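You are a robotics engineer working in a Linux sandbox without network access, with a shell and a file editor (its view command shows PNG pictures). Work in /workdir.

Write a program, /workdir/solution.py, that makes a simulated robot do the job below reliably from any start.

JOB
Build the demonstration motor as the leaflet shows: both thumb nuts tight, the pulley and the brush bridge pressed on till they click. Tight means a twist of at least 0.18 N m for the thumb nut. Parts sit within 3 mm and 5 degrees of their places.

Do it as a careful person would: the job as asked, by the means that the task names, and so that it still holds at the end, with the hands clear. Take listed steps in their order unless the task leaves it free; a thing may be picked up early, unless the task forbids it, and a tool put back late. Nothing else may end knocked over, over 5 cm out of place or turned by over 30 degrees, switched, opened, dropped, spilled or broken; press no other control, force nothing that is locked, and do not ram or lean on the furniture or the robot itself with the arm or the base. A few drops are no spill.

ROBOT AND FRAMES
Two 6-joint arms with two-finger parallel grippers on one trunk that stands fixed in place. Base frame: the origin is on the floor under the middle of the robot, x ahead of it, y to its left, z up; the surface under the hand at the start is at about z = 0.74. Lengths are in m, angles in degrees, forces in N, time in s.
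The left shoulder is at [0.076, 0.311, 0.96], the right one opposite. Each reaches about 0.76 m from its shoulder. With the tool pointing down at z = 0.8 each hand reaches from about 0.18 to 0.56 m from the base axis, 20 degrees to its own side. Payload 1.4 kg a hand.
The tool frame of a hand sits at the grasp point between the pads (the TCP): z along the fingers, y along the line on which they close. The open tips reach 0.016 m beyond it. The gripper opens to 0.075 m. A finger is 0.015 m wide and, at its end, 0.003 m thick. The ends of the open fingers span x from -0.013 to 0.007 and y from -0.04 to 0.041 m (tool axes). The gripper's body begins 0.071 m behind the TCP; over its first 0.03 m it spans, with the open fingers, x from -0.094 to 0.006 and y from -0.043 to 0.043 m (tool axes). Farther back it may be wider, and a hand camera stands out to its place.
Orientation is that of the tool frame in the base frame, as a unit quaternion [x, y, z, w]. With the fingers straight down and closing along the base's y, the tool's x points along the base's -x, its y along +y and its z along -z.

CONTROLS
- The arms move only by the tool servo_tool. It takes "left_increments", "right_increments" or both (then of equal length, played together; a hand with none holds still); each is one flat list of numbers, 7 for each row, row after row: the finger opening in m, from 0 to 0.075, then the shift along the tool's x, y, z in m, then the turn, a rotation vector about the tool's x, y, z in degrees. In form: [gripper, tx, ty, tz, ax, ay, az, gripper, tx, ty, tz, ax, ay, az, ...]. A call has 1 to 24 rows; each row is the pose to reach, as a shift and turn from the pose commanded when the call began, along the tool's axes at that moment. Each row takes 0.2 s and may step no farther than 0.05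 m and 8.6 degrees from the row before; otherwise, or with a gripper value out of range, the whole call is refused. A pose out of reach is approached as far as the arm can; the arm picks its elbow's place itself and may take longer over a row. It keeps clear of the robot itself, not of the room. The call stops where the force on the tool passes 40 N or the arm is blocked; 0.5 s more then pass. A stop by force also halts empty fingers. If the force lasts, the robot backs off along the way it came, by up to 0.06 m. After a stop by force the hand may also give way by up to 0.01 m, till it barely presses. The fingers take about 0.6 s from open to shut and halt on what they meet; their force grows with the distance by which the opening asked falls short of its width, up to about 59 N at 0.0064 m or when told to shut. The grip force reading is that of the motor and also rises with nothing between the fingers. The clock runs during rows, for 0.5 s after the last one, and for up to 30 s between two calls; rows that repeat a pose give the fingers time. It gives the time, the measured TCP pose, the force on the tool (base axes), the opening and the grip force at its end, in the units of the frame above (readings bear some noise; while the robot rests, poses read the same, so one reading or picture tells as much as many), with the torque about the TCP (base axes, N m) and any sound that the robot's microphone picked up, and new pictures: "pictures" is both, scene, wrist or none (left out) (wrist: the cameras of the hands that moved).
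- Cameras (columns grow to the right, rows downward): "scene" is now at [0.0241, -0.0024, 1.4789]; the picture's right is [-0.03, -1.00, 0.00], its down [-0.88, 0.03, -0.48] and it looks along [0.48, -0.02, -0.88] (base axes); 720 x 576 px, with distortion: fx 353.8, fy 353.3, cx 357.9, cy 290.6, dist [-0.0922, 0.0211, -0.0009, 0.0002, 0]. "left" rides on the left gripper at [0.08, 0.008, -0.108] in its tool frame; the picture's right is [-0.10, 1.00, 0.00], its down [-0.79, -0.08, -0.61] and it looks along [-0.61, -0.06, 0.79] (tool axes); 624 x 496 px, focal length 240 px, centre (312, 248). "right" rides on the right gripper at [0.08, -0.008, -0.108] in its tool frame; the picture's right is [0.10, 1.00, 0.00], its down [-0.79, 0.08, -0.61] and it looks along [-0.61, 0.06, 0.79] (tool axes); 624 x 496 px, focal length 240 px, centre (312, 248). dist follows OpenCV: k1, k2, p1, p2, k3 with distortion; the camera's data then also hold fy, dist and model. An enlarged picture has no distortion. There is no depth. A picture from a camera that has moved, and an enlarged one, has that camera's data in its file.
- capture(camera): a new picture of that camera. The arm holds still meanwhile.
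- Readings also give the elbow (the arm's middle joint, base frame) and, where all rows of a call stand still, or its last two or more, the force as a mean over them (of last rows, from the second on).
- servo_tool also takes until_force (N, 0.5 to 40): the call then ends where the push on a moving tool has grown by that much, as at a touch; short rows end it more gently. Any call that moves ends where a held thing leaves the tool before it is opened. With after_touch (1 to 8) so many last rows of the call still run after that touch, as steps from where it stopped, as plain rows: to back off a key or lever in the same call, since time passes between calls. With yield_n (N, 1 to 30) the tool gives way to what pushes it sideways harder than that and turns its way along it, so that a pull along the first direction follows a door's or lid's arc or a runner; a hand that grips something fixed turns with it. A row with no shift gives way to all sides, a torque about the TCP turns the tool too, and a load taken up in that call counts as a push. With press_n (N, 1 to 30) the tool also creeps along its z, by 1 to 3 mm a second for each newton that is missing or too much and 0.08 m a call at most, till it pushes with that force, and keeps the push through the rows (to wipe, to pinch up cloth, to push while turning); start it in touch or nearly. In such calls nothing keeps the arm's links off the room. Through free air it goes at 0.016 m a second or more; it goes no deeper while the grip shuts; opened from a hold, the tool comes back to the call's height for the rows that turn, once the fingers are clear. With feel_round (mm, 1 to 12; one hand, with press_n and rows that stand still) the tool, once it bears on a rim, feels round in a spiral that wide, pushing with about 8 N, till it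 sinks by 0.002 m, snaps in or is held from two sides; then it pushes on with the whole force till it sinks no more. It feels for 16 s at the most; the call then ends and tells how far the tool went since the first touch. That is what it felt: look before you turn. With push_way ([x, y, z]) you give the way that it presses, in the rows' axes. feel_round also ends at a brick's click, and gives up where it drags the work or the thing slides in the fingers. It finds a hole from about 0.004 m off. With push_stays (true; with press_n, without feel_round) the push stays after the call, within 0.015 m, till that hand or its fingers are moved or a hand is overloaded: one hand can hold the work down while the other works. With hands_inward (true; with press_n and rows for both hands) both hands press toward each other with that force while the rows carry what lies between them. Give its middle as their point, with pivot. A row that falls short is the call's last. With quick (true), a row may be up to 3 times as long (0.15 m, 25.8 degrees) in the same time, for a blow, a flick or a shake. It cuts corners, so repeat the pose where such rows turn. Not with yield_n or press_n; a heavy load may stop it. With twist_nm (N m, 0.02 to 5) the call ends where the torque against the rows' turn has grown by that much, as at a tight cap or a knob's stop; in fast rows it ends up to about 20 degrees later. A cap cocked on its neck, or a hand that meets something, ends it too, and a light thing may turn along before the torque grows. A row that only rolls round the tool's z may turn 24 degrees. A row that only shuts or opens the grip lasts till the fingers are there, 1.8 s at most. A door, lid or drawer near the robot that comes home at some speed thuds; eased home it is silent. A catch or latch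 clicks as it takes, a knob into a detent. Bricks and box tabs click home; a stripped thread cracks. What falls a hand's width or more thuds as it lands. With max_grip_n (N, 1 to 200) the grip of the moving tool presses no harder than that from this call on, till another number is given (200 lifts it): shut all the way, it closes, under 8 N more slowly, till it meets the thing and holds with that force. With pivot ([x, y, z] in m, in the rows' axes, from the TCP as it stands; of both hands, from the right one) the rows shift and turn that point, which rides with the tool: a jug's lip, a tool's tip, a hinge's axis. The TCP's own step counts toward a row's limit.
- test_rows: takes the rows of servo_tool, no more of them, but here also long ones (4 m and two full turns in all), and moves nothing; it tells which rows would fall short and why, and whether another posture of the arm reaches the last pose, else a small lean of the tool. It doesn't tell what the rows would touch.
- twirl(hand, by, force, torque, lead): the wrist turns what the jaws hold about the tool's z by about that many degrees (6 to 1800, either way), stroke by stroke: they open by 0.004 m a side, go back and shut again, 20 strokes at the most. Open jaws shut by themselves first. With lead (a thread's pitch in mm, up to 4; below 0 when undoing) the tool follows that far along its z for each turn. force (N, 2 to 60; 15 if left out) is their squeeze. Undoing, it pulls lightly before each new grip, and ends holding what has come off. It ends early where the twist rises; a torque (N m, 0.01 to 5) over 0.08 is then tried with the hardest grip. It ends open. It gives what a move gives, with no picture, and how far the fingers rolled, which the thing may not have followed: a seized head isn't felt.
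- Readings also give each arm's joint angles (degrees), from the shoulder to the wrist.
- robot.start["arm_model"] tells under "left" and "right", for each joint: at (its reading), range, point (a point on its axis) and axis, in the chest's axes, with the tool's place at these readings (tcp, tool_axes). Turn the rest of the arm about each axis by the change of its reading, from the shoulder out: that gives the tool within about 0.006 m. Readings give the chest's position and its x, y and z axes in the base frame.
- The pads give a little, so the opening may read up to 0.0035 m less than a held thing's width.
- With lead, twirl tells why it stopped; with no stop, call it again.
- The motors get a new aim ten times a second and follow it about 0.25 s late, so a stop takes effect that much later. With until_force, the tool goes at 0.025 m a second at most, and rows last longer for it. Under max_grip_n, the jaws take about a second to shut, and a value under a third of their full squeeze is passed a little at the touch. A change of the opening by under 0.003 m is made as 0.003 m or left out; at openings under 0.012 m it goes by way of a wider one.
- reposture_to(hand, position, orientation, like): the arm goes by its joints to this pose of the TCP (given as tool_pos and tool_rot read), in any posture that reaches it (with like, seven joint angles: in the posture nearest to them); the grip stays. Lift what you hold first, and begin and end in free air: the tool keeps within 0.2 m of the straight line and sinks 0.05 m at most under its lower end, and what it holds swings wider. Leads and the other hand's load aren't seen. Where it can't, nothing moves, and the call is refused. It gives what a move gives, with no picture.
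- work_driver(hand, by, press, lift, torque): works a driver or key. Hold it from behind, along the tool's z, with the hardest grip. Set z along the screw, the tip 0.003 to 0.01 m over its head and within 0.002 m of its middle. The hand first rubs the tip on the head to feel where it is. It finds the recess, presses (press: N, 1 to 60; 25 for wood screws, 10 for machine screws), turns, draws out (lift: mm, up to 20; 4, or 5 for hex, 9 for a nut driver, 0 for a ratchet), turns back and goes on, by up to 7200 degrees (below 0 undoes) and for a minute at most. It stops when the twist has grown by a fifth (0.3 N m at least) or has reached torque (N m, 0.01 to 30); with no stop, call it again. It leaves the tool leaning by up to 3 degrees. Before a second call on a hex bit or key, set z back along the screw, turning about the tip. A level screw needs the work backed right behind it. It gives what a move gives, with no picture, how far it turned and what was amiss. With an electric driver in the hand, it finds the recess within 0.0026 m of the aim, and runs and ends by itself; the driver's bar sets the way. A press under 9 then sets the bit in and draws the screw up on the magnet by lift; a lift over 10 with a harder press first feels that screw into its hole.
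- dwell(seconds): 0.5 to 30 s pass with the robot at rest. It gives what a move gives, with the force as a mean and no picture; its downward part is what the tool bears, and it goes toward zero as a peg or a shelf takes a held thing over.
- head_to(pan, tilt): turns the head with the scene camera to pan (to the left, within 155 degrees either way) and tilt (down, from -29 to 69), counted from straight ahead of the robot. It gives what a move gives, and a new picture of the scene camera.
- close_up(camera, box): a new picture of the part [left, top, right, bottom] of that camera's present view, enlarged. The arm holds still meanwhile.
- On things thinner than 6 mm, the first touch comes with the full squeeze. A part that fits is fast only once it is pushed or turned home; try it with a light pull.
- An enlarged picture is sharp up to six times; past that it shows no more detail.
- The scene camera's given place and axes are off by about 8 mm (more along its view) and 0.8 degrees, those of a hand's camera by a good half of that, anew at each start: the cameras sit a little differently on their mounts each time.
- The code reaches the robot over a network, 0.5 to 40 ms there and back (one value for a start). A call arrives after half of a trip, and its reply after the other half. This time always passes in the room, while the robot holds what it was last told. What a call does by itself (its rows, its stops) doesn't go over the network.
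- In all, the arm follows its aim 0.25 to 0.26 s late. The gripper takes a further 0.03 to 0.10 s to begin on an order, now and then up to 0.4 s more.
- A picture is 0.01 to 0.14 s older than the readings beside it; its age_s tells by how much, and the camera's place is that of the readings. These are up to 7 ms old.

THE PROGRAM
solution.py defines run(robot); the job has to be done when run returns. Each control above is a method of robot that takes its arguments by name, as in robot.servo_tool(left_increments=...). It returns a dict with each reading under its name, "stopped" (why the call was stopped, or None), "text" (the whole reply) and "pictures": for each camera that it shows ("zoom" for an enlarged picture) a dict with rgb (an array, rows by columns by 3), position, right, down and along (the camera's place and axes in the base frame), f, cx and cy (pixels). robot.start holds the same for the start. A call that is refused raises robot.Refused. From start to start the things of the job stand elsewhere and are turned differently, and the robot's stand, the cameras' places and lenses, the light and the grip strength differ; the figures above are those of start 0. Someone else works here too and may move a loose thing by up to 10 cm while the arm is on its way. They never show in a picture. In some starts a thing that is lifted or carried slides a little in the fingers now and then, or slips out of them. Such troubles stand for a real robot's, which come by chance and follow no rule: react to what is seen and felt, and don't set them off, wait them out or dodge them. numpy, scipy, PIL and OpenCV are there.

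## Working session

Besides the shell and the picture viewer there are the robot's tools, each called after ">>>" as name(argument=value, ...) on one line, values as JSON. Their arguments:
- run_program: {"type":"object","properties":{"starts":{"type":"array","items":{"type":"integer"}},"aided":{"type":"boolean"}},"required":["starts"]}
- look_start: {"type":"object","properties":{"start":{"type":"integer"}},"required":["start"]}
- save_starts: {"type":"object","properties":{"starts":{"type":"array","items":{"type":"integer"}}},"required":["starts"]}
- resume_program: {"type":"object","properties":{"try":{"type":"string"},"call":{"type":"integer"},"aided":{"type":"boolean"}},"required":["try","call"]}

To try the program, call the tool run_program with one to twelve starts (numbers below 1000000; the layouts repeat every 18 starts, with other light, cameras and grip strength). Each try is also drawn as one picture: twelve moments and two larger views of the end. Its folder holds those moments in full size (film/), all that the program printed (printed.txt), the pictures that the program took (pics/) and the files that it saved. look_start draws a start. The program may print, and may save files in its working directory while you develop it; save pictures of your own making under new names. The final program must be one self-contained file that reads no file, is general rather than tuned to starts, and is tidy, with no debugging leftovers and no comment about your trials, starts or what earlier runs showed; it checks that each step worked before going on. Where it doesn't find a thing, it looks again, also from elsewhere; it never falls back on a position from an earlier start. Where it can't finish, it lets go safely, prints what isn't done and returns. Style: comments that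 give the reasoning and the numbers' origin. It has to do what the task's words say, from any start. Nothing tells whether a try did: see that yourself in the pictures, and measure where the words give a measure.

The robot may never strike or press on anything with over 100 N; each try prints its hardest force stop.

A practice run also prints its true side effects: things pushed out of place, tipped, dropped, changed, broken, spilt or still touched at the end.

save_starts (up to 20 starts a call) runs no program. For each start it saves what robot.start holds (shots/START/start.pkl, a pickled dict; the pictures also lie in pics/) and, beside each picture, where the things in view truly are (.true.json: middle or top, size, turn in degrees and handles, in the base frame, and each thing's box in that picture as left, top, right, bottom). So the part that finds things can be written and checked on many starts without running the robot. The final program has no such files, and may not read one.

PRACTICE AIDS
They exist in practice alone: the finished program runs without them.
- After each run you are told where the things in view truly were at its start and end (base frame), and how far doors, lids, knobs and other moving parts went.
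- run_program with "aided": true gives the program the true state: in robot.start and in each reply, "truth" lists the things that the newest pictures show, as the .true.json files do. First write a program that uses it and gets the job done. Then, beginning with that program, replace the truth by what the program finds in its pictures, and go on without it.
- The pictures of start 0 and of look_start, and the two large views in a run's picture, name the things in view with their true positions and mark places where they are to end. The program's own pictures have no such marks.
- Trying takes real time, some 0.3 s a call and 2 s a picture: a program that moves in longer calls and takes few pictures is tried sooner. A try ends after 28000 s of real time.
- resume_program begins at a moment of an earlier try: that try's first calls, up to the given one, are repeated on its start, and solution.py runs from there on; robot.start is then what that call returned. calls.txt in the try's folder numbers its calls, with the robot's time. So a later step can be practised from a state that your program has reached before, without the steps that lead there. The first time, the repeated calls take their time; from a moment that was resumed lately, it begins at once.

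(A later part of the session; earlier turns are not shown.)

```bash
cd /workdir && cat src/f_arm.py
```

```text
# ---------------------------------------------------------------- the arms
# The numbers below were measured by comparing the readings with what the hand cameras saw.

GIVE = np.array([0, 0.089, 0.056, 0.5, 0.55, 0])        # degrees that each joint bends per N m
BAND = np.array([0.2, 0.62, 0.35, 0.3, 0.33, 0.27])     # degrees by which friction holds it back
BIAS = np.array([0, 0.05, -0.35, 0.05, 0, 0])           # degrees by which its aim must lead in any case
STIFF = np.array([80, 80, 80, 10, 10, 10])              # N m that each motor pulls per radian off its aim
# What differs from start to start: six joint offsets (degrees), the shift of the scene camera's
# frame against the arm's (mm), and the hand camera's shift (mm) and turn (degrees) on its mount.
ERRORS = np.r_[0.5, -0.9, 0, 0, 0, 0, [0] * 9]
ERROR_SPREAD = np.r_[1.3, 0.7, 0.9, 3, 2.5, 3, 10, 10, 4, [3.5] * 3, [0.5] * 3]
MOUNT = {hand: pose((0.0797, 0.0078 * k, -0.1086)) @ rot('z', 90 + 5.6 * k) @ rot('x', -37.75) for hand, k in SIDE.items()}
OPEN = 0.075
PADS = np.array([0, 0, 0.008])                          # the middle of the fingertips' pads


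class Trouble(Exception):
    """A step didn't go as planned."""


def joint_axes(frames):
    """A point on each joint's axis, and its direction."""
    shoulder, elbow, pitch, wrist, _ = frames
    return (np.array([apply(shoulder, (-SHOULDER_R, 0, 0))] + [T[:3, 3] for T in (shoulder, elbow, pitch, wrist, wrist)]),
            np.array([UP, shoulder[:3, 1], elbow[:3, 1], pitch[:3, 1], -wrist[:3, 0], -wrist[:3, 2]]))


def jacobian(hand, q, point=(0, 0, 0)):
    """How a point of the tool shifts (m) and turns (radians) for a radian of each joint."""
    frames = links(hand, q)
    places, axes = joint_axes(frames)
    return np.vstack([np.cross(axes, apply(frames[-1], point) - places).T, axes.T])


def sag(hand, q):
    """How far the joints bend under the arm's own weight, taken as five point masses (kg)."""
    shoulder, elbow, pitch, wrist, tcp = frames = links(hand, q)
    masses = np.array([apply(shoulder, (0, 0, 0.13)), apply(elbow, (0.13, 0, 0.05)), apply(pitch, (0, 0, -0.05)),
                       wrist[:3, 3], apply(tcp, (-0.03, 0, -0.1))])
    places, axes = joint_axes(frames)
    borne = 9.81 * np.triu(np.tile([1.2, 1.0, 0.4, 0.3, 0.8], (6, 1)), -1)
    lever = borne @ masses - borne.sum(1, keepdims=True) * places
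    return GIVE * (lever[:, 0] * axes[:, 1] - lever[:, 1] * axes[:, 0])


def small_pose(x):
    return pose(x[:3] * MM, turn(np.radians(x[3:])))


def eased(n):
    t = np.arange(1, n + 1) / n
    return 0.3 * t + 0.7 * t * t * (3 - 2 * t)


class Arm:
    """One arm. Its poses are true ones, in the frame of the scene camera; its joint angles are
    those that the motors read."""

    def __init__(self, robot, hand):
        self.robot, self.hand, self.errors = robot, hand, ERRORS.copy()
        self.opening, self.load, self.grasp = OPEN, None, None      # grasp: the load's pose in the tool
        self.hold, self.white, self.walls = None, None, []
        self.bias, self.clicked, self.unsure = BIAS, False, False
        self.take(robot.start)
        self.command, self.strained = self.q.copy(), np.zeros(6)

    def take(self, reply):
        self.reply = reply
        read = pose(reply[self.hand + '_tool_pos'], Rotation.from_quat(reply[self.hand + '_tool_rot']).as_matrix())
        q, finer = joints_read(self.hand, reply), ik(self.hand, read)
        self.q = finer if np.abs(finer - q).max() < 0.5 else q
        self.width = reply[self.hand + '_grip_width']
        self.force = np.array(reply.get(self.hand + '_mean force', reply[self.hand + '_ft_force']))
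        self.torque = np.array(reply[self.hand + '_torque'])
        heard = ' '.join(line for line in reply.get('text', '').splitlines() if line.startswith('heard'))
        self.clicked = (self.clicked or 'snap' in heard or 'click' in heard) and 'pop' not in heard

    def lose_load(self):
        self.load.T, self.load.held, self.load = None, False, None

    # ---- where the hand truly is

    def pose_at(self, q, errors=None, bent=None):
        errors = self.errors if errors is None else errors
        T = fk(self.hand, q + errors[:6] + (sag(self.hand, q) if bent is None else bent))
        return shifted(T, self.offset(errors))

    def offset(self, errors):
        """The joint offsets move the TCP least near this working posture."""
        key = errors[:9].tobytes()
        if getattr(self, 'offset_of', None) != key:
            q = ik(self.hand, pose((0.38, 0.3 * SIDE[self.hand], 0.8)) @ DOWN)
            self.offset_of = key
            self.shift = (fk(self.hand, q) - fk(self.hand, q + errors[:6] + sag(self.hand, q)))[:3, 3] + errors[6:9] * MM
        return self.shift

    def joints_for(self, T):
        q = ik(self.hand, shifted(T, -self.offset(self.errors))) - self.errors[:6]
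        return q - sag(self.hand, q)

    def leeway(self, T, q):
        """The degrees left to the joints' limits. Every 1.25 mm that the arm keeps from the robot's
        stand and the walls, beyond the first 12, count as one."""
        return np.minimum(slack(q), 800 * (berth(self.hand, T, q, self.walls) - 0.012))

    def spare(self, T):
        """The leeway at this pose, or at each of many."""
        return self.leeway(T, ik(self.hand, shifted(T, -self.offset(self.errors))) - self.errors[:6])

    def reaches(self, T, spare=2.0):
        return self.spare(T) > spare

    @property
    def T(self):
        return self.pose_at(self.q)

    @property
    def mount(self):
        return MOUNT[self.hand] @ small_pose(self.errors[9:])

    def shape(self, opening=None, camera=True):
        return make_hand(round((self.width if opening is None else opening) / MM) / 2, camera)

    def calibrate(self, sightings, fingers):
        """Fits the errors to sightings, each (joints, a thing's pose in the camera's frame, its
        pose on the table), and to the fit of the fingers in the camera's frame."""
        bends = [sag(self.hand, q) for q, _, _ in sightings]

        def misses(x):
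            mount, out = MOUNT[self.hand] @ small_pose(x[9:]), [(x - ERRORS) / ERROR_SPREAD]
            for (q, seen, true), bent in zip(sightings, bends):
                T = self.pose_at(q, x, bent) @ mount @ seen
                out += [(T[:3, 3] - true[:3, 3]) / 0.0008, np.degrees(rotvec(T @ inv(true))) / 0.3]
            if fingers is not None:
                T = mount @ fingers
                out += [T[:3, 3] / 0.0003, np.degrees(rotvec(T)) / 0.5]
            return np.concatenate(out)
        self.errors = least_squares(misses, self.errors, loss='soft_l1', f_scale=2, x_scale=ERROR_SPREAD).x
        return misses(self.errors)[len(ERRORS):]

    # ---- pictures

    def look(self, P=None, half=0.05, white=None):
        """A picture of the hand's camera: all of it, or enlarged to half (m) round a point."""
        camera = self.T @ self.mount
        if P is not None:
            X = apply(inv(camera), P)
            u, w = (312, 248) + 240 * X[:2] / max(X[2], 0.03), max(42, 240 * half / max(X[2], 0.03))
            if w < 220:
                u = np.clip(u, (1.26 * w, w), (624 - 1.26 * w, 496 - w))
                box = [int(v) for v in (u[0] - 1.26 * w, u[1] - w, u[0] + 1.26 * w, u[1] + w)]
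                return View(self.robot.close_up(camera=self.hand, box=box)['pictures']['zoom'], camera, white)
        return View(self.robot.capture(camera=self.hand)['pictures'][self.hand], camera, white)

    # ---- moving

    def strain(self, q, push=(0, 0, 0), bear=1.0):
        """How far the command must lead for the hand to bear that share of its load's weight and
        to push with a force (N) and perhaps a torque (N m) at the pads, in the base's axes."""
        torques = np.r_[push, 0, 0, 0][:6] @ jacobian(self.hand, q, PADS)
        if self.load:
            torques += 9.81 * self.load.kind.mass * bear * jacobian(self.hand, q, apply(self.grasp, self.load.kind.middle))[2]
        return np.degrees(torques / STIFF)

    def commands(self, path, push, bear):
        """The command for each joint vector of a path: it leads by what friction takes away."""
        at, way, out = self.q, np.zeros(6), []
        aim = np.clip(self.command - self.strained, at + self.bias - BAND, at + self.bias + BAND)
        fading = self.strained - self.strain(at, push, bear)
        for i, q in enumerate(path):
            moves = np.abs(q - at) > 0.06
            way = np.where(moves, np.sign(q - at), way)
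            aim, at = np.where(moves, q + self.bias + way * BAND, aim), np.where(moves, q, at)
            self.strained = self.strain(q, push, bear) + fading * max(0.0, 1 - (i + 1) / min(3, len(path)))
            out.append(aim + self.strained)
        return out, way

    def send(self, commands, **how):
        """Plays joint commands as rows, split where a step would be longer than a row may be.
        Returns why the arm was stopped, if it was."""
        steps, last, longer = [], self.command, 3 if how.get('quick') else 1
        for q in np.clip(commands, Q_LOW + (0, 0, FOREARM_BEND + 2, 0, 0, 0), Q_HIGH):
            d, a = gap(fk(self.hand, last), fk(self.hand, q))
            n = 1 + int(max(d / 0.044, a / 7.6) / longer)
            steps += [last + (q - last) * (i + 1) / n for i in range(n)]
            last = q
        for i in range(0, len(steps), 24):
            back, rows = inv(fk(self.hand, self.command)), []
            for q in steps[i:i + 24]:
                D = back @ fk(self.hand, q)
                rows += [self.opening, *D[:3, 3], *np.degrees(rotvec(D))]
            self.take(self.robot.servo_tool(**{self.hand + '_increments': [float(v) for v in rows]}, **how))
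            self.command, stopped = steps[i:i + 24][-1], self.reply['stopped']
            if stopped:
                log('STOPPED', self.hand, stopped)
                self.command, self.strained, self.unsure = self.q.copy(), np.zeros(6), True
                if self.load and 'left the tool' in stopped:
                    self.lose_load()
                return stopped

    def restate(self):
        """Rows count from the robot's aim, which it changes unasked when it is stopped or keeps
        clear of itself. In free air, a change of posture to where the arm is sets that aim anew."""
        T, q0 = fk(self.hand, self.command), self.q
        try:
            self.take(self.robot.reposture_to(hand=self.hand, position=T[:3, 3].tolist(), like=self.reply[self.hand + '_joint angles'],
                                              orientation=Rotation.from_matrix(T[:3, :3]).as_quat().tolist()))
            self.unsure = False
        except self.robot.Refused as e:
            log('RESTATE REFUSED', self.hand, e)
            self.unsure = True
        if np.abs(self.q - q0).max() > 0.7: log('RESTATE', self.hand, (self.q - q0).round(1), (self.q - self.command).round(1), self.reply['stopped'])
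        if self.load and 'left the tool' in (self.reply['stopped'] or ''):
            self.lose_load()
            raise Trouble('the load slipped out of the %s hand' % self.hand)

    def follow(self, path, learn=False, push=(0, 0, 0), bear=1.0):
        """Runs along joint vectors. learn: the way ends in free air, so what it falls short by
        tells how far the commands must lead on a way that goes on like it."""
        if np.min(slack(np.array(path))) < min(-4, slack(self.q) - 2):
            raise Trouble('the way leaves the %s arm\'s reach' % self.hand)
        commands, way = self.commands(path, push, bear)
        stopped = self.send(commands + commands[-1:])
        if stopped:
            raise Trouble('the %s arm was stopped: %s' % (self.hand, stopped))
        if learn:
            self.bias = np.clip(self.bias + 0.5 * np.abs(way) * np.clip(path[-1] - self.q, -0.5, 0.5), BIAS - 0.8, BIAS + 0.8)

    def swing(self, q0, q1):
        A, B = fk(self.hand, q0), fk(self.hand, q1)
        n = 1 + int(max(gap(A, B)[0] / 0.028, np.abs(q1 - q0).max() / 5))
        return [q0 + (q1 - q0) * t for t in eased(n)]

    def move(self, T, speed=0.06, **how):
        """Goes straight to a pose, at about this speed (m/s)."""
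        start = self.T
        d, a = gap(start, T)
        self.follow([self.joints_for(blend(start, T, t)) for t in eased(max(2, 1 + int(max(d, a * 0.003) / (0.2 * speed))))], **how)

    def draw(self, shift, speed=0.06):
        """Goes upward by a shift. At full stretch no straight way leads up, so there the shoulder
        raises the hand as far, on an arc of about half a metre."""
        goal = shifted(self.T, shift)
        if slack(self.joints_for(goal)) > min(-3, slack(self.q) - 1):
            self.move(goal, speed)
        else:
            a = math.degrees(np.linalg.norm(shift) / 0.5)
            self.follow(self.swing(self.q, self.q + (0, -a, 0, np.clip(Q_HIGH[3] - 1 - self.q[3], 0, a), 0, 0)))

    def approach(self, T, out, *distances):
        """Comes toward a pose against the direction out, by steps. Each joint then keeps its way
        and its friction, so that the last step lands within about half a millimetre."""
        for d in distances:
            self.move(shifted(T, d * out), learn=True)

    def steer(self, T, point, out, least=0.0):
        """How far (m) a point of the tool lies beside its line through T along out, and the change
        of the joints that brings it there, by at least so much, and turns the tool right about that
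        line. It falls mostly to the wrist, whose friction is the smallest."""
        u, v, _ = level(out)
        S, now = np.array([np.r_[u, 0, 0, 0], np.r_[v, 0, 0, 0], np.r_[0, 0, 0, out]]), self.T
        J = S @ jacobian(self.hand, self.q, point)
        miss = S @ np.r_[apply(T, point) - apply(now, point), rotvec(T @ inv(now))]
        beside = math.hypot(*miss[:2])
        miss[:2] *= max(1.0, least / (beside + 1e-6))
        return beside, np.degrees((J / STIFF).T @ np.linalg.solve(J / STIFF @ J.T, miss))

    def wiggle(self, change, point, out, force, torque, easing):
        """Changes its command, and meanwhile eases its push by so much (N), lets a sideways force (N)
        circle once at a point of the tool and a torque (N m) swing about the direction out."""
        J, centre = jacobian(self.hand, self.q, point), self.command + change
        u, v, _ = level(out)
        wrenches = [np.r_[force * (math.cos(a) * u + math.sin(a) * v) + easing * math.sin(a / 3) * out, torque * math.sin(1.5 * a) * out]
                    for a in np.arange(1, 12) * np.pi / 4]
        if self.send([centre + np.degrees(w @ J / STIFF) for w in wrenches] + [centre]):
            raise Trouble('the %s arm was stopped' % self.hand)

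    def grip(self, opening, force=200):
        self.opening = opening
        self.send([self.command], max_grip_n=force)
        return self.width
```

```bash
cd /workdir && cat src/g_cell.py src/h_grasp.py
```

```text
# ---------------------------------------------------------------- looking and getting about

ON_TABLE = 0.02, 0.02, 0.0005, 0.2, 0.2, 10             # how far a fit may shift (m) and turn (degrees) the base


def fit_fingers(arm, views, guess):
    """The hand's pose in its camera's frame. The camera may sit a centimetre off on its mount, which is
    more than a finger's width, so the fit starts from other guesses too until one is good."""
    best, prior = Fit(guess), (inv(MOUNT[arm.hand]), (0.004, 0.004, 0.004, 0.6, 0.6, 0.6))
    for shift in sorted(itertools.product((0, -0.006, 0.006), repeat=3), key=np.linalg.norm):
        if best.support < 0.82:
            start = shifted(prior[0], shift) if any(shift) else guess
            best = max(best, fit(arm.shape(camera=False), start, views, reach=0.005, prior=prior), key=lambda f: f.support)
    return best


class Cell:
    """The robot at its table: what it knows of the things there, and how its arms get round them."""

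    def __init__(self, robot):
        self.robot, self.world = robot, World()
        self.arms = [Arm(robot, hand) for hand in SIDE]
        self.scene, self.levelled, self.white = None, np.eye(4), None
        self.trying, self.shunned = None, []            # the grip in use, and those that brought trouble

    def troubles_at(self, T):
        """How often a grip like this one has brought trouble."""
        return sum(d < 0.03 and a < 25 for d, a in (gap(T, S) for S in self.shunned))

    # ---- free space

    def room(self, arm, T, opening=None, but=(), load=True, far=0.03):
        """The least gap (m) that the hand and its load would keep at this pose."""
        mine = [(arm.shape(opening), T)] + ([(arm.load.kind.shape, T @ arm.grasp)] if arm.load and load else [])
        return min(self.world.room(body, but, far) for body in mine)

    def route(self, arm, goal):
        """A way by the joints that keeps 15 mm off everything, or as much as its ends do; if there
        is none, one that keeps a third of that."""
        def room(q):
            return self.room(arm, arm.pose_at(q), far=0.016)

        def raised(q, height):
            return arm.joints_for(shifted(arm.pose_at(q), height * way_out(arm.pose_at(q))))

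        def clear(q, share):
            T = arm.pose_at(q)
            wanted = min(0.015, *(r + 0.1 * gap(T, E)[0] for E, r in ends))
            return arm.leeway(T, q) > least and room(q) >= min(wanted, share * wanted)
        ends = [(arm.pose_at(q), min(0.015, room(q) - 0.001)) for q in (arm.q, goal)]
        least = min(0, *(arm.leeway(arm.pose_at(q), q) for q in (arm.q, goal))) - 0.5
        rng, up = np.random.default_rng(0), np.array([0, -1, 0, 0.6, 0, 0])
        routes = [[]] + [[arm.q + a * up, goal + b * up] for a, b in ((0, 8), (8, 0), (8, 8), (16, 16), (28, 28))]
        routes += [[raised(arm.q, h), raised(arm.q, h) + a * up, raised(goal, h) + a * up, raised(goal, h)] for h in (0.02, 0.05) for a in (0, 12)]
        routes += [[q + rng.uniform(0, 30) * up + rng.normal(0, 10, 6) for q in (arm.q, goal)] for _ in range(40)]
        for share, via in itertools.product((1, 0.33), [via for via in routes if np.isfinite(via).all()]):
            stops = [arm.q, *np.clip(np.reshape(via, (-1, 6)), Q_LOW + 1, Q_HIGH - 1), goal]
            path = [q for a, b in zip(stops, stops[1:]) for q in arm.swing(a, b)]
            if all(clear(q, share) and clear((p + q) / 2, share) for p, q in zip([arm.q] + path, path)):
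                return path
        raise Trouble('no free way for the %s arm' % arm.hand)

    def travel(self, arm, goal):
        """Goes to a pose or to joint angles, round whatever is in the way."""
        q = arm.joints_for(goal) if goal.ndim == 2 else goal
        if slack(q) < -3:
            raise Trouble('out of the %s arm\'s reach' % arm.hand)
        if arm.unsure:
            arm.restate()
        if np.abs(q - arm.q).max() > 1.5:
            arm.bias = BIAS
            arm.follow(self.route(arm, q))
            arm.restate()

    def park(self, *arms):
        """Draws the arms up and a little outward, where they hide nothing from the scene camera."""
        for arm in arms or self.arms:
            self.travel(arm, np.array([30.0 * SIDE[arm.hand], -15, 95, 82, 90, 0]))

    # ---- the scene camera

    def zoom(self, P, half):
        """The scene camera's picture, enlarged to half (m) round a point."""
        X = apply(inv(self.levelled @ camera_of(self.scene)), P)
        x, f = X[:2] / X[2], self.scene['f']
        u, w = (self.scene['cx'], self.scene['cy']) + f * x * (1 + self.scene['dist'][0] * x @ x), f * half / X[2]
        box = np.clip([*(u - w), *(u + w)], 0, self.scene['rgb'].shape[1::-1] * 2).astype(int).tolist()
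        picture = self.robot.close_up(camera='scene', box=box)['pictures']['zoom']
        return View(picture, self.levelled @ camera_of(picture), self.white)

    def overview(self):
        return top_view([self.zoom((0.41, y, PLATE), 0.33) for y in (0.22, -0.3)])

    def first_look(self):
        """Finds the base and levels the scene camera by it, then finds all that stays in place."""
        world = self.world
        self.park()
        self.scene = self.robot.head_to(pan=0, tilt=60)['pictures']['scene']
        top = self.overview()
        top.white = self.white = rough_white(top)
        world.find_table(top)
        world.find_leaflet(top)
        found = world.find(world.base, top)
        if found.support < 0.45:
            raise Trouble('the base is not to be seen')
        view = self.zoom(found.T[:3, 3], 0.15)
        T = fit(BASE.shape, found.T, [view], reach=0.008).T
        self.levelled, self.white = levelling(T, view.eye) @ self.levelled, plate_white(view, T)
        world.base.T = levelling(T, view.eye) @ T
        top = self.overview()
        world.find_table(top)
        world.find_leaflet(top)
        world.find_boards(top)
        for arm in self.arms:
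            arm.walls = world.walls
        for part in world.parts:
            self.spot(part, top)

    def spot(self, part, top):
        """Searches the top view for a part, and fits it in an enlarged picture."""
        world, part.T = self.world, None
        found = world.find(part, top)
        if found.T is not None:
            middle = apply(found.T, part.kind.middle)
            view = self.zoom(middle, 0.11)
            found = world.refine(part, found.T, view)
            if found.support < 0.87 or not lies_flat(part.kind, found.T):
                found = max(found, world.near(part, view, middle, 0.012), key=lambda f: f.support)
            if found.support > FAIR_FIT:
                world.put(part, found.T)
        log('spot', part.kind.name, '%.2f' % found.support)

    def search_base(self, top):
        """Seeks the base by its edges alone within 0.2 m of where it stood: parts on it may hide its colours."""
        world, best = self.world, Fit(self.world.base.T)
        mounted = [part for part in world.parts if part.on_base is not None]
        others = world.bodies([world.base, *mounted])
        for guess in search(BASE, BASE.attitudes, top, world.base.middle, 0.2, others, 8):
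            for yaw, (x, y) in itertools.product((0, -6, 6), np.vstack([(0, 0), circle(0.014, 4)])):
                if best.support < GOOD_FIT:
                    T = guess @ pose((x, y, 0)) @ rot('z', yaw)
                    riders = [(part.kind.shape, T @ part.on_base) for part in mounted]
                    best = max(best, fit(BASE.shape, T, [top], others + riders, 0.012, (T, ON_TABLE)), key=lambda f: f.support)
        return best.T

    def locate_base(self, top=None):
        """Fits the base afresh in the scene camera's picture, and searches for it if it has gone."""
        world, before = self.world, self.world.base.T
        for wide in (False, True):
            if wide:
                world.move_base(self.search_base(top or self.overview()))
            T, view = world.base.T, self.zoom(world.base.T[:3, 3], 0.17)
            found = max((fit(BASE.shape, T, [view], world.bodies([world.base]), reach, (T, ON_TABLE)) for reach in (0.005, 0.015)),
                        key=lambda f: f.support)
            log('base', '%.2f' % found.support, six(inv(world.base.T) @ found.T))
            if found.support > (FAIR_FIT if wide else 0.7):
                return world.move_base(found.T)
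        world.move_base(before)
        raise Trouble('the base is not to be seen')

    def look_again(self):
        """Checks that the base and the loose parts are where they were, and searches for the rest."""
        world = self.world
        self.park()
        top = self.overview()
        self.locate_base(top)
        loose = [part for part in world.parts if part.on_base is None and not part.held]
        for part in loose:
            if part.T is not None:
                found = world.refine(part, part.T, top)
                if found.support < 0.55 or apart(part.kind, found.T, part.T) > 0.005:
                    log('gone', part.kind.name, '%.2f' % found.support)
                    part.T = None
        for part in loose:
            if part.T is None and not world.find_hanging(part, self.zoom(world.base.middle, 0.13)):
                self.spot(part, top)

    # ---- the hand cameras

    def viewpoint(self, arm, P, distance, yaw, tilt, roll=0.0):
        """The tool pose from which the hand's camera sees a point a little above its fingers."""
        T = rot('z', yaw) @ DOWN @ rot('y', tilt) @ rot('x', roll)
        camera = T @ arm.mount
        return shifted(T, P - distance * unit(camera[:3, 2] - 0.33 * camera[:3, 1]) - camera[:3, 3])

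    def calibrate(self, arm, count=5):
        """Looks at the base from several postures, as unlike as may be, to learn the arm's errors."""
        base, rng = self.world.base.T, np.random.default_rng(0)
        postures = []
        for _ in range(600):
            T = self.viewpoint(arm, base[:3, 3], rng.uniform(0.22, 0.3), -SIDE[arm.hand] * 35 + rng.uniform(-130, 130),
                               rng.uniform(-30, 40), rng.uniform(-30, 30))
            if arm.reaches(T, 6) and len(postures) < 50 and self.room(arm, T, far=0.05) > 0.045:
                postures.append(arm.joints_for(T))
        chosen = [min(postures, key=lambda q: abs(q[4] - 90) + abs(q[5]))]
        while len(chosen) < count:
            chosen.append(max(postures, key=lambda q: min(np.linalg.norm((q - c) * (1, 1, 1, 1, 1.5, 0.6)) for c in chosen)))
        sightings, finger_views, fingers = [], [], Fit(inv(MOUNT[arm.hand]))
        for q in chosen[:1] + sorted(chosen[1:], key=lambda q: q[5]):
            self.travel(arm, q)
            view = arm.look(base[:3, 3], 0.15)
            others = self.world.bodies([self.world.base]) + [(arm.shape(camera=False), arm.T)]
            best = Fit(None)
            # The wrist may be off by 6 degrees either way, so the fit starts from a ring of guesses.
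            for a in np.vstack([(0, 0), circle(3.3, 6), circle(6.5, 12)]):
                guess = view.T @ small_pose(np.r_[0, 0, 0, a, 0]) @ inv(view.T) @ base
                best = max(best, fit(BASE.shape, guess, [view], others, 0.012), key=lambda f: f.support)
                if best.support > GOOD_FIT:
                    break
            if best.support > 0.7:
                sightings.append((arm.q, inv(view.T) @ best.T, base))
                arm.white = plate_white(view, best.T)
            if len(finger_views) < 3 or fingers.support < GOOD_FIT:
                finger_views.append(View(arm.look(apply(arm.T, (0, 0, -0.005)), 0.05).picture, np.eye(4)))
                fingers = fit_fingers(arm, finger_views[-3:], fingers.T)
            miss = arm.calibrate(sightings, fingers.T if fingers.support > FAIR_FIT else None)
            log('cal', arm.hand, q.round(), '%.2f %.2f' % (best.support, fingers.support), arm.errors.round(1), np.abs(miss).max().round(1))
        if len(sightings) < 3:
            raise Trouble('the %s hand\'s camera doesn\'t find the base' % arm.hand)

    def sweep(self, part):
        """Looks for a part that the scene camera doesn't show with the hand cameras, from beyond."""
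        world = self.world
        for arm in self.arms if part.kind in (POST, BAR, NUT) else self.arms[::-1]:
            self.park(*(other for other in self.arms if other is not arm))
            for x, y in ((0.48, 0.3), (0.48, 0.05), (0.3, 0.05), (0.3, 0.3), (0.4, 0.45), (0.6, 0.25), (0.6, 0.05)):
                P = np.array([x, y * SIDE[arm.hand], TABLE])
                poses = [self.viewpoint(arm, P, 0.27, yaw, tilt) for tilt in (15, 0, -15, -30) for yaw in range(-120, 121, 30)]
                poses = [T for T in poses if arm.reaches(T, 5) and self.room(arm, T) > 0.025]
                if poses:
                    self.travel(arm, max(poses, key=lambda T: -(T @ arm.mount)[2, 2]))
                    view, world.extra = arm.look(P, 0.19, arm.white), [(arm.shape(camera=False), arm.T)]
                    found = Fit(None) if world.find_hanging(part, view) else world.find(part, view)
                    world.extra = []
                    note('sweep', view, [(part.kind.shape, found.T)], part.kind.name, '%.2f' % found.support)
                    if found.support > 0.68:
                        world.put(part, found.T)
                    if part.T is not None:
                        return
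        raise Trouble('the %s is nowhere to be seen' % part.kind.name)


# ---------------------------------------------------------------- choosing grips

class Hold:
    """A way to grip a part: the tool's pose in the part's frame, the width between the pads, and
    a cost for how insecure it is."""

    def __init__(self, G, width, cost, lean):
        self.G, self.width, self.cost, self.lean = G, width, cost, lean


def make_holds(*faces, leans=range(-165, 181, 15)):
    """faces: (closing axis, width, heights of the pads' middle, cost), in mm. The fingers come from
    every side in steps of 15 degrees, and may stop a little short to keep their tips off the table."""
    return [Hold(pose((0, 0, z * MM)) @ rot('z', 90 * (axis == 'x')) @ DOWN @ rot('y', lean) @ pose(-PADS - (0, 0, short * MM)),
                 width * MM, cost + 0.02 * short ** 2, lean)
            for axis, width, heights, cost in faces for z in heights for lean in leans for short in (0, 2, 4, 6)]


MAGNET_HOLDS = make_holds(('x', 50, (52, 35), 0), ('y', 20, (52, 35), 0))
HOLDS = {POST: make_holds(('y', 52, (38, 27), 0), ('x', 18, (38, 27), 0.2)),
         # To turn a flat part by a quarter, the hand leans about 45 degrees at both ends and just clears the table.
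         NUT: make_holds(('y', 25.6, (11,), 0), leans=(*range(-165, 181, 15), -40, 40)) + make_holds(('y', 25.6, (6,), 0.3), leans=(-140, 140, 180)),
         BAR: make_holds(('y', 52, (8,), 0.2), ('x', 18, (8,), 0)) + make_holds(('y', 52, (9,), 0.3), leans=(-49, -41, 41, 49)),
         PULLEY: make_holds(('y', 34, (7.5,), 0)) + make_holds(('y', 34, (9.5,), 0.1), leans=(-48, -45, -38, 38)),
         ARMATURE: make_holds(('y', 44.4, (12,), 0)),
         RED: MAGNET_HOLDS, BLUE: MAGNET_HOLDS,
         BRIDGE: make_holds(('y', 52, (72, 62), 0), ('y', 52, (40,), 0.2), ('x', 16, (73,), 0.5))}


def turns(kind):
    """The turns after which a part does its job as before. None may go in upside down: even the
    pulley, whose faces look alike, catches only with the one that it lay on toward the collar."""
    return np.array([rot('z', a) for a in range(0, 360, 15 if kind.round else 180)])


def aligned(kind, T, like):
    """Of the poses that look like T, the nearest to another."""
    T = min((T @ S for S in twins(kind)), key=lambda S: gap(S, like)[1] if not kind.round else -S[:3, 2] @ like[:3, 2])
    return pose(T[:3, 3], level(like[:3, 2], T[:3, 2]) @ like[:3, :3]) if kind.round else T


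def squared(kind, T):
    """A round part's pose, turned about its axis till its y is level."""
    across = np.cross(UP, T[:3, 2])
    if not kind.round or np.linalg.norm(across) < 0.05:
        return T
    return pose(T[:3, 3], np.array([np.cross(unit(across), T[:3, 2]), unit(across), T[:3, 2]]).T)


def way_out(G):
    """Upward, as nearly as the open fingers can leave a thing."""
    return unit(UP - G[2, 1] * G[:3, 1])


def awkward(spare):
    """The cost of working with only so many degrees to spare."""
    return 2 * (1 - np.minimum(spare, 20) / 20) ** 2


NUT_TOOL = pose((0, 0, 0.023)) @ DOWN       # fingertips 7 mm over the bar: clear of it, and on a nut's head, high or low


def in_stroke(arm, T, tool=NUT_TOOL):
    """Which yaws, clockwise by steps of 15 degrees, a hand can take on a nut at this pose or at many."""
    poses = T[..., None, :, :] @ np.array([rot('z', yaw) @ tool for yaw in range(0, -360, -15)])
    return np.minimum(arm.spare(poses), arm.spare(shifted(poses, 0.03 * UP))) > 4


def stroke_cost(arm, T):
    """The cost of turning a nut there: far out, the wrist's stroke shrinks from 210 degrees to 45."""
    run = longest = 0
    for fine in np.tile(in_stroke(arm, T), 2).T:
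        run = (run + 1) * fine
        longest = np.maximum(longest, np.minimum(run, 15))
    return np.where(longest >= 4, 3.5 * ((15 - longest) / 11) ** 2, 8)


class Grip:
    """A hold at a place: the tool's pose there, how wide the fingers may open, and a cost."""

    def __init__(self, hold, T, opening, cost):
        self.hold, self.T, self.opening, self.cost = hold, T, opening, cost


class Site:
    """Tells at what cost an arm can take or let go of a part at one pose, for each of its holds.
    The cost grows as the hand leans (by the weight upright), as its joints near their limits and
    as it comes close to other things. way: the shift that it must be able to make with the part."""

    def __init__(self, cell, arm, part, T, way=0.05 * UP, upright=1.5, holds=None):
        self.cell, self.arm, self.part, self.T, self.way = cell, arm, part, squared(part.kind, T), way
        self.holds = holds or HOLDS[part.kind]
        P = self.poses = (self.T @ turns(part.kind))[None] @ np.array([hold.G for hold in self.holds])[:, None]
        ground = cell.world.ground(apply(self.T, [part.kind.middle]), plate=False)[0]
        floor = min(ground, apply(self.T, part.kind.shape.corners)[:, 2].min()) + 0.0012
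        fine = (P[..., 2, 2] < -0.25) & (np.abs(P[..., 2, 1]) < 0.75)
        fine[fine] = (P[fine][:, 2, :3] @ make_hand(15).corners.T).min(1) + P[fine][:, 2, 3] > floor
        P, self.bounds = P[fine], np.full(fine.shape, np.inf)
        spare = np.minimum(arm.spare(P), arm.spare(shifted(P, way)))
        cost = awkward(spare) + upright * (1 + P[:, 2, 2] + 2 * P[:, 2, 1] ** 2)
        self.bounds[fine] = np.where(spare > 3, cost, np.inf)
        self.costs, self.grips = self.bounds.min(1), {}         # as if nothing were in the way, till checked

    def grip(self, h):
        """The best grip with hold number h, or None."""
        if h not in self.grips:
            best = None
            for i in np.argsort(self.bounds[h]):
                if self.bounds[h, i] < (best.cost - 0.05 if best else np.inf):
                    found = self.rate(self.holds[h], self.poses[h, i], self.bounds[h, i])
                    best = found if found and (best is None or found.cost < best.cost) else best
            self.grips[h], self.costs[h] = best, best.cost if best else np.inf
        return self.grips[h]

    def cheapest(self):
        """The first grip that the surroundings allow, trying the handiest holds first; or None."""
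        return next(filter(None, (self.grip(h) for h in np.argsort(self.costs) if np.isfinite(self.costs[h]))), None)

    def rate(self, hold, G, cost=0.0):
        best = None
        cost += 1.2 * self.cell.troubles_at(G)
        for play in (0.016, 0.008):
            opening = min(OPEN, hold.width + play)
            hand = self.arm.shape(opening)
            room = clearance((hand, G), (self.part.kind.shape, self.T), 0.004) + 0.005
            for shift in [out * way_out(G) for out in (0, 0.015, 0.03, 0.05)] + [self.way]:
                if room > 0.002:
                    room = min(room, self.cell.world.room((hand, shifted(G, shift)), [self.part], 0.008, 0.007))
            rated = cost + 3 * (1 - min(room, 0.008) / 0.008) ** 2 + 40 * (0.016 - play)
            if room > 0.002 and (best is None or rated < best.cost):
                best = Grip(hold, G, opening, rated)
            if room >= 0.007 or room < -0.003:
                break
        return best


def cheapest_chain(sites, ends, limit):
    """The cheapest chain of moves for a part from the first pose to one that may be the last.
    sites[a][i] is arm a's Site at pose i, and ends[i] the cost of ending there. A move costs 1
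    and its two grips. Grips are checked against the surroundings only once a chain counts on them.
    Returns the cost and the moves, each (site, grip, site, grip), or None beyond the limit."""
    insecure = np.array([hold.cost for hold in sites[0][0].holds], np.float32)
    costs = np.array([[site.costs for site in row] for row in sites], np.float32)
    moves = np.stack([(costs + costs[:, i:i + 1] + insecure).min(2) for i in range(len(ends))], 1) + 1
    for _ in range(1500):
        step, ahead = moves.min(0) + np.diag(np.full(len(ends), np.inf)), [np.array(ends, float)]
        for _ in range(4):
            ahead.append(np.minimum(ahead[0], (step + ahead[-1]).min(1)))
        total = ahead.pop()[0]
        if total >= limit:
            return None
        chain, i, checked = [], 0, True
        while not chain or ahead and (step[i] + ahead[-1]).min() < ends[i]:
            j = (step[i] + ahead.pop()).argmin()
            a = moves[:, i, j].argmin()
            h = (costs[a, i] + costs[a, j] + insecure).argmin()
            for k in (i, j):
                if h not in sites[a][k].grips or costs[a, k, h] != np.float32(sites[a][k].costs[h]):
                    sites[a][k].grip(h)
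                    checked &= sites[a][k].costs[h] < costs[a, k, h] + 0.15
                    costs[a, k, h] = sites[a][k].costs[h]
                    moves[a, k] = moves[a, :, k] = (costs[a] + costs[a, k] + insecure).min(1) + 1
            chain.append((sites[a][i], sites[a][i].grips[h], sites[a][j], sites[a][j].grips[h]))
            i = j
            if not checked:
                break
        if checked:
            return total, chain
```

```bash
cd /workdir && cat src/i_job.py
```

```text
# ---------------------------------------------------------------- taking parts up and setting them down

# How a part may rest on the table between two grips: first as it is wanted, then on the way there.
RESTS = {POST: (np.eye(4), ALONG), BAR: (np.eye(4), ALONG), NUT: (np.eye(4), ALONG), PULLEY: (ALONG, np.eye(4)), ARMATURE: (ALONG,),
         RED: (np.eye(4), rot('x', 90)), BLUE: (np.eye(4), rot('x', 90)), BRIDGE: (np.eye(4), ALONG)}


class Handler(Cell):
    """Takes parts up, sees how they lie in the hand and sets them down."""

    def __init__(self, robot):
        super().__init__(robot)
        self.reserved = []                              # poses that the base is still to pass through

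    # ---- planning

    def spots(self, arms, part, count):
        """Level places, on the table or a board, with room round them and in these arms' easy reach."""
        world, radius = self.world, min(part.kind.radius, 0.055)
        P = np.array([(x, y, TABLE) for x in np.arange(0.2, 0.54, 0.02) for y in np.arange(-0.6, 0.6, 0.02)])
        P = P[world.on_table(P, radius + 0.015)]
        rim = np.c_[circle(min(radius, 0.045) + 0.008, 12), np.zeros(12)]
        under = np.array([world.ground(P + d) for d in rim])
        P[:, 2] = under[0]
        P = P[(np.ptp(under, axis=0) == 0) & (under[0] < PLATE)]
        room = np.full(len(P), 0.2)
        for shape, T in world.bodies([part]) + [(BASE.shape, T) for T in self.reserved]:
            room = np.minimum(room, -depth_in(shape, apply(inv(T), P + 0.01 * UP)) - radius)
        reach = np.max([np.hypot(P[:, 0] - 0.06, P[:, 1] - 0.3 * SIDE[arm.hand]) for arm in arms], axis=0)
        merit = np.minimum(room, 0.06) - 8 * (reach - 0.37) ** 2 - 0.03 * np.linalg.norm(P - part.middle, axis=1)
        chosen = []
        for i in np.argsort(-merit):
            if room[i] > 0.012 and reach[i] < 0.55 and len(chosen) < count and all(np.linalg.norm(P[i] - c) > 0.07 for c in chosen):
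                chosen.append(P[i])
        return chosen

    def rests(self, part, spots):
        """Poses in which a part can rest at these spots, each with the rank of its attitude. The way
        that it lies now ranks last: it may have to be brought nearer before it can be turned over."""
        kind, found, attitudes = part.kind, [], list(RESTS[part.kind])
        up = np.rint(0.7 * squared(kind, part.T)[2, :3])            # the axis that points up, if one does
        if up @ up == 1 and kind is not ARMATURE and all((R @ turns(kind))[:, 2, :3].dot(up).max() < 0.9 for R in attitudes):
            attitudes.append(pose(R=level(up)))
        for P, (rank, R) in itertools.product(spots, enumerate(attitudes)):
            upright = abs(R[2, 2]) > 0.9
            for yaw in range(0, 1 if upright and kind.round else 180 if upright else 360, 30):
                T = rot('z', yaw) @ R @ pose(-kind.middle)
                T = shifted(T, P - UP * apply(T, kind.shape.P)[:, 2].min())
                if kind is not ARMATURE or self.world.room((kind.shape, shifted(T, 0.008 * UP)), [part], 0.01) > 0.007:
                    found.append((T, rank))
        return found

    def seat_site(self, arm, part, seat):
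        base = self.world.base.T
        site = Site(self, arm, part, base @ seat.T, base[:3, :3] @ seat.out * seat.clear, 1.5 if part.kind is PULLEY else 6)
        if part.kind is NUT:                            # only a hand that stands in line with the stud can turn it
            site.bounds += np.array([[np.inf if hold.lean else stroke_cost(arm, base @ seat.T)] for hold in site.holds])
            site.costs = site.bounds.min(1)
        return site

    def nearer_arm(self, part):
        return self.arms[int(part.middle[1] < 0)]

    def plan(self, part, seat=None, regrips=True):
        """The cheapest chain of moves that brings a part to its seat or, with none, out of the way."""
        near, both, best = [self.nearer_arm(part)], self.arms, None
        # The search widens by stages: straight there, by way of other grips, and with a change of hands.
        stages = [(both, []), (near, [(near, 2)]), (both, [(both[:1], 3), (both[1:], 3), (both, 3)])]
        for arms, places in stages[0 if seat else 1:3 if regrips else 1]:
            rests = self.rests(part, [P for reaching, count in places for P in self.spots(reaching, part, count)])
            sites = [[Site(self, a, part, T) for T in [part.T] + [T for T, _ in rests]] + ([self.seat_site(a, part, seat)] if seat else [])
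                     for a in arms]
            ends = [np.inf] * (len(rests) + 1) + [0] if seat else [np.inf] + [2.5 * rank for _, rank in rests]
            best = cheapest_chain(sites, ends, best[0] - 0.3 if best else 20) or best
            if best and best[0] < (3.3 if not rests else 9):
                break
        return best

    # ---- doing

    def sight(self, arm, part):
        """Fits a part in the hand camera's picture. Returns its pose, or None, and how much lower the
        table seems to this arm: at full stretch the hand is up to a centimetre higher than reckoned."""
        kind, world = part.kind, self.world
        picture, hand = arm.look(part.middle, kind.radius + 0.025).picture, arm.shape(camera=False)
        found, drop = Fit(None, -1), 0.0
        for wide, higher in itertools.product((False, True), (0.002, 0.009)):
            if found.support < (0.87 if higher < 0.005 and not lies_flat(kind, part.T if found.T is None else found.T) else GOOD_FIT):
                view = View(picture, shifted(arm.T, higher * UP) @ arm.mount, arm.white)
                world.extra = [(hand, shifted(arm.T, higher * UP))]
                if part.on_base is not None:
                    new = fit(kind.shape, part.T, [view], world.bodies([part]), 0.008 if wide else 0.004)
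                else:
                    new = world.near(part, view, part.middle, 0.015) if wide else world.refine(part, part.T, view)
                if new.support > found.support:
                    found, drop, best = new, higher, view
        world.extra = []
        note('sight', best, [(kind.shape, found.T)], kind.name, '%.2f' % found.support, drop, six(found.T @ inv(aligned(kind, part.T, found.T)))[3:], ((apply(found.T, kind.middle) - part.middle) / MM).round(1))
        if found.support < FAIR_FIT:
            return None, drop
        sunk = 0.0 if part.on_base is not None else np.clip(world.rested(kind, found.T, found.T[:3, 3] + 9 * UP)[2, 3] - found.T[2, 3], -0.005, 0.008)
        return shifted(found.T, sunk * UP), drop + sunk

    def pick(self, arm, part, grip):
        """Grips a part and lifts it. Returns False if a close look calls for a new plan."""
        kind, hold, world, self.trying = part.kind, grip.hold, self.world, grip.T
        self.park(*(other for other in self.arms if other is not arm))
        if abs(arm.opening - grip.opening) > 0.002:
            arm.grip(grip.opening)
        self.travel(arm, shifted(grip.T, 0.05 * way_out(grip.T)))
        T, drop = self.sight(arm, part)
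        if T is None:
            part.T = part.on_base = None
            raise Trouble('the %s is not where it was' % kind.name)
        like = grip.T @ inv(hold.G)
        world.put(part, T)
        moved, T = apart(kind, T, like), part.T
        options = squared(kind, T) @ turns(kind) if kind.round and abs(T[2, 2]) < 0.9 else [aligned(kind, T, like)]
        G = min((S @ hold.G for S in options), key=lambda S: gap(S, grip.T)[1])
        upended = kind.flips and T[:3, 2] @ like[:3, 2] < 0
        if upended or gap(G, grip.T)[1] > 12 or moved > 0.018 or not arm.reaches(G, -2) or \
                moved > 0.01 and not Site(self, arm, part, T, holds=[hold]).rate(hold, G):
            log('REPLAN', kind.name, round(moved / MM, 1), round(gap(G, grip.T)[1], 1), upended)
            return False
        tips = apply(G, arm.shape().corners)
        lift = max(0.0, (world.ground(tips, plate=False) + 0.0015 - tips[:, 2]).max())
        G, aim = shifted(G, -drop * UP), shifted(G, (lift - drop) * UP)
        arm.approach(aim, way_out(G), 0.028, 0.018, 0.009, 0)
        if 0.002 < gap(arm.T, aim)[0] and (arm.T - aim)[2, 3] > 0.0015:
            arm.move(shifted(aim, -0.0005 * UP))
        if gap(arm.T, aim)[0] > 0.005:
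            raise Trouble('the fingers met something beside the %s' % kind.name)
        width = arm.grip(0.0)
        log('pick', arm.hand, kind.name, 'lean', hold.lean, 'w %.1f/%.1f' % (width / MM, hold.width / MM), six(inv(G) @ arm.T), 'drop %.1f' % (drop / MM), arm.force)
        part.on_base = None
        if abs(width - hold.width) > 0.004:
            part.T = None
            raise Trouble('the fingers missed the %s' % kind.name)
        # Closing centres the part and squares it to the pads.
        closed = inv(arm.T) @ G
        middle = apply(closed, PADS)
        arm.grasp = pose(middle * (1, 0, 1), level(closed[:3, 1], (0, 1, 0))) @ pose(-middle) @ closed @ inv(hold.G)
        arm.load, arm.hold, arm.bias, part.held = part, hold, BIAS, True
        self.lift(arm, self.way_off(part), grip.opening)
        self.inspect(arm, 0.003)
        return True

    def lift(self, arm, way, opening=None):
        """Draws the load away by a shift. On the base it first aims only 30 mm ahead, which pulls with
        15 N at most: too little to raise the base by a part that has jammed."""
        part, start = arm.load, arm.T
        if self.world.ground(part.middle[None]) == PLATE:
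            arm.draw(0.03 * unit(way), 0.04)
            log('  drawn', (arm.T - start)[:3, 3] / MM, arm.force, unit(way))
            if gap(arm.T, start)[0] < 0.01 or way[2] < 0.001 and self.towed(arm, (arm.T - start)[:3, 3]):
                self.release(arm, opening or min(OPEN, arm.width + 0.012))
                part.on_base = inv(self.world.base.T) @ part.T
                raise Trouble('the %s is stuck' % part.kind.name)
        arm.draw(way - (arm.T - start)[:3, 3])

    def towed(self, arm, shift):
        """Whether the base has slid along with the hand by this shift, as it may if the load has jammed."""
        world, before = self.world, self.world.base.T
        view, fits = arm.look(apply(arm.T, PADS) - shift, 0.12), []
        for T in (shifted(before, shift), before):
            world.move_base(T)
            others = world.bodies([world.base]) + [(arm.shape(camera=False), arm.T), (arm.load.kind.shape, arm.T @ arm.grasp)]
            fits.append(max((fit(BASE.shape, T, [view], others, reach, (T, ON_TABLE)) for reach in (0.006, 0.015)), key=lambda f: f.support))
        note('towed', view, [(BASE.shape, fits[1].T)] + others, '%.2f %.2f' % (fits[0].support, fits[1].support), six(inv(before) @ fits[0].T), six(inv(before) @ fits[1].T))
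        best = max(fits, key=lambda f: f.support)
        if best.support > 0.55:
            world.move_base(best.T)
        return (world.base.T - before)[:3, 3] @ unit(shift) > np.linalg.norm(shift) - 0.012

    def way_off(self, part):
        """The shift that lifts a part, or takes it off the rods, the pins or the shaft that it hangs on."""
        base = self.world.base.T
        for seat in SEATS:
            off = apply(inv(base), part.middle) - apply(seat.T, seat.kind.middle)
            along = off @ seat.out
            if seat.kind is part.kind and np.linalg.norm(off - along * seat.out) < 0.006 and -0.005 < along < seat.entry + 0.003:
                return base[:3, :3] @ seat.out * (seat.clear - along)
        return 0.05 * UP

    def inspect(self, arm, spread=0.001, strict=True):
        """Measures how the load lies in the fingers: within about spread (m) of how it was taken to
        lie, unless the picture clearly says that it has slid or pivoted. strict: it has to be found."""
        kind = arm.load.kind
        if arm.width < arm.hold.width - 0.006:
            arm.lose_load()
            raise Trouble('the %s slipped out of the fingers' % kind.name)
        picture = arm.look(apply(arm.T @ arm.grasp, kind.middle), kind.radius + 0.012).picture
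        view = View(picture, arm.mount, arm.white)
        others = [(arm.shape(camera=False), np.eye(4))] + [(shape, inv(arm.T) @ T) for shape, T in self.world.bodies()]

        def tried(guess, reach, spread):
            return fit(kind.shape, guess, [view], others, reach, (guess, (spread, 0.0005, spread, 1.5, 2000 * spread, 1.5)))
        found = tried(arm.grasp, 0.003, spread)
        enough = found.support + 0.08
        for slid, pivoted in itertools.product((0, 0.005, 0.01), (0, 10, -10, 22, -22)):
            if found.support < 0.76:
                new = tried(pose(PADS - slid * arm.T[2, :3] * (1, 0, 1)) @ rot('y', pivoted) @ pose(-PADS) @ arm.grasp, 0.005, 0.003)
                found = new if new.support > max(enough, found.support) else found
        note('held', view, [(kind.shape, found.T)] + others, kind.name, '%.2f' % found.support, found.count, six(pose(apply(found.T, kind.middle) - apply(arm.grasp, kind.middle), (found.T @ inv(arm.grasp))[:3, :3])))
        if found.support > 0.5:
            arm.grasp = found.T
        elif strict and found.count > 0.1 * len(kind.shape.P):
            raise Trouble('the %s doesn\'t lie in the fingers as it should' % kind.name)

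    def release(self, arm, opening):
        """Opens the fingers on a part that rests, and draws them off it."""
        part = arm.load
        arm.follow([arm.q], bear=0)
        part.T, part.held, arm.load, arm.bias = arm.T @ arm.grasp, False, None, BIAS
        part.top = part.T[:3, 2]
        arm.grip(opening)
        self.rise(arm)

    def rise(self, arm, height=0.045):
        start = arm.T
        ways = (height * way_out(start), 0.5 * height * way_out(start), -height * start[:3, 2])
        way = next((way for way in ways if arm.reaches(shifted(start, way), min(-2, arm.spare(start) - 1))), ways[0])
        arm.draw(way)
        if gap(arm.T, start)[0] < 0.4 * np.linalg.norm(way):
            raise Trouble('the %s hand doesn\'t come free' % arm.hand)

    def touch_down(self, arm, G, steps):
        """Goes down on the line through a pose, 5 mm a step, till something holds the hand back, also against 4 N."""
        stalled = 0
        for _ in range(steps):
            height = (arm.T - G)[2, 3]
            arm.move(shifted(G, (height - 0.005) * UP), push=-2 * stalled * UP, bear=0.7)
            stalled = stalled + 1 if height - (arm.T - G)[2, 3] < 0.0025 else 0
            if stalled == 2:
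                break

    def set_down(self, arm, grip):
        part, T, self.trying = arm.load, grip.T @ inv(grip.hold.G), grip.T
        self.travel(arm, shifted(T, 0.03 * UP) @ inv(arm.grasp))
        self.inspect(arm, strict=False)
        G = T @ inv(arm.grasp)
        arm.approach(G, UP, 0.016, 0.006)
        self.touch_down(arm, G, 9)
        log('down', six(pose(-T[:3, 3]) @ arm.T @ arm.grasp @ inv(T) @ pose(T[:3, 3])), arm.force)
        self.release(arm, grip.opening)
        part.T = T

    def shift(self, move):
        """Carries a part from one rest to another."""
        here, take, _, leave = move
        if self.pick(here.arm, here.part, take):
            self.set_down(here.arm, leave)

    def put_aside(self, part):
        for _ in range(4):
            before, plan = part.middle, self.plan(part)
            if plan:
                log('ASIDE', part.kind.name, '%.1f' % plan[0], len(plan[1]))
                self.shift(plan[1][0])
            elif not self.nudge(part):
                raise Trouble('the %s is in the way and can\'t be gripped' % part.kind.name)
            if part.T is None or np.linalg.norm(part.middle - before) > 0.02:
                return

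    def nudges(self, part):
        """Ways to draw a part along under the shut fingertips, best first: each an arm, its pose on
        the part and a shift. Best is a free way to a place where the part can be gripped."""
        kind, world, options = part.kind, self.world, []
        inner = apply(part.T, kind.shape.filling[depth_in(kind.shape, kind.shape.filling) > 0.002])
        column = min(inner, key=lambda P: np.linalg.norm((P - part.middle)[:2])) + np.outer(np.arange(0, 0.08, 0.0005), UP)
        top = column[depth_in(kind.shape, apply(inv(part.T), column)) > 0][-1]
        tools = np.array([pose(top) @ rot('z', yaw) @ DOWN @ rot('y', tilt) @ pose((0, 0, -0.016))
                          for yaw in range(0, 360, 15) for tilt in range(-60, 46, 15)])

        def room(shift):
            return world.room((kind.shape, shifted(part.T, shift + 0.003 * UP)), [part], 0.002)
        for way in np.vstack([np.c_[circle(length, 12), np.zeros(12)] for length in (0.03, 0.07)]):
            end = shifted(part.T, way)
            if not world.on_table(part.middle + way, 0.03) or min(room(t * way) for t in (0.2, 0.4, 0.6, 0.8, 1)) < min(0, room(0 * way) - 0.0005):
                continue
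            for arm in self.arms:
                spare = np.min([arm.spare(shifted(tools, d)) for d in (0.04 * UP, 0 * way, way)], axis=0)
                costs = awkward(spare) + 1.5 * (1 + tools[:, 2, 2])
                free = (i for i in np.argsort(costs)[:60] if spare[i] > 1 and
                        all(world.room((arm.shape(0.0), shifted(tools[i], t * way)), [part], 0.004) > 0.002 for t in (0, 0.5, 1)))
                for i in itertools.islice(free, 1):
                    grip = Site(self, arm, part, world.rested(kind, end, end[:3, 3] + 9 * UP)).cheapest()
                    reach = np.hypot(*(part.middle + way - (0.06, 0.3 * SIDE[arm.hand], 0))[:2])
                    options.append((costs[i] + (grip.cost if grip else 8) + 10 * abs(reach - 0.37), arm, tools[i], way))
        return [option[1:] for option in sorted(options, key=lambda option: option[0])]

    def nudge(self, part):
        """Moves a part that no grip can take: the pads' rubber, pressed on it with 5 N, holds it
        better than the table does. Returns whether there was a way to try."""
        for arm, G, way in self.nudges(part)[:1]:
            log('NUDGE', part.kind.name, arm.hand, six(G), way)
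            self.park(*(other for other in self.arms if other is not arm))
            arm.grip(0.03)
            self.travel(arm, shifted(G, 0.04 * UP))
            T, drop = self.sight(arm, part)
            if T is not None:
                G = shifted(G, apply(T, part.kind.middle) - part.middle - drop * UP)
                arm.grip(0.004)
                arm.approach(G, UP, 0.02, 0.008, 0.002)
                arm.move(shifted(G, -0.003 * UP), push=-5 * UP)
                log('  on it', six(inv(G) @ arm.T), arm.force)
                arm.move(shifted(G, way - 0.003 * UP), 0.04, push=3 * unit(way) - 5 * UP)
                log('  drawn', six(inv(shifted(G, way)) @ arm.T), arm.force)
                arm.follow([arm.q])
                self.rise(arm)
            part.T = part.on_base = None
            self.look_again()
            return True
        return False

    def put_back(self, arm):
        """Sets the load down in any way that it can rest, as it now lies in the fingers. If their
        tips reach below it, they touch first and it sinks the last millimetres by itself."""
        part = arm.load
        part.T, held = arm.T @ arm.grasp, [Hold(inv(arm.grasp), arm.hold.width, 0, 0)]
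        rests = self.rests(part, self.spots([arm], part, 4))
        for above in (0, 0.003, 0.008):
            grips = [Site(self, arm, part, shifted(T, above * UP), 0.03 * UP, holds=held).grip(0) for T, _ in rests]
            if any(grips):
                return self.set_down(arm, min(filter(None, grips), key=lambda grip: grip.cost))
        raise Trouble('there is no place to set the %s down' % part.kind.name)
```

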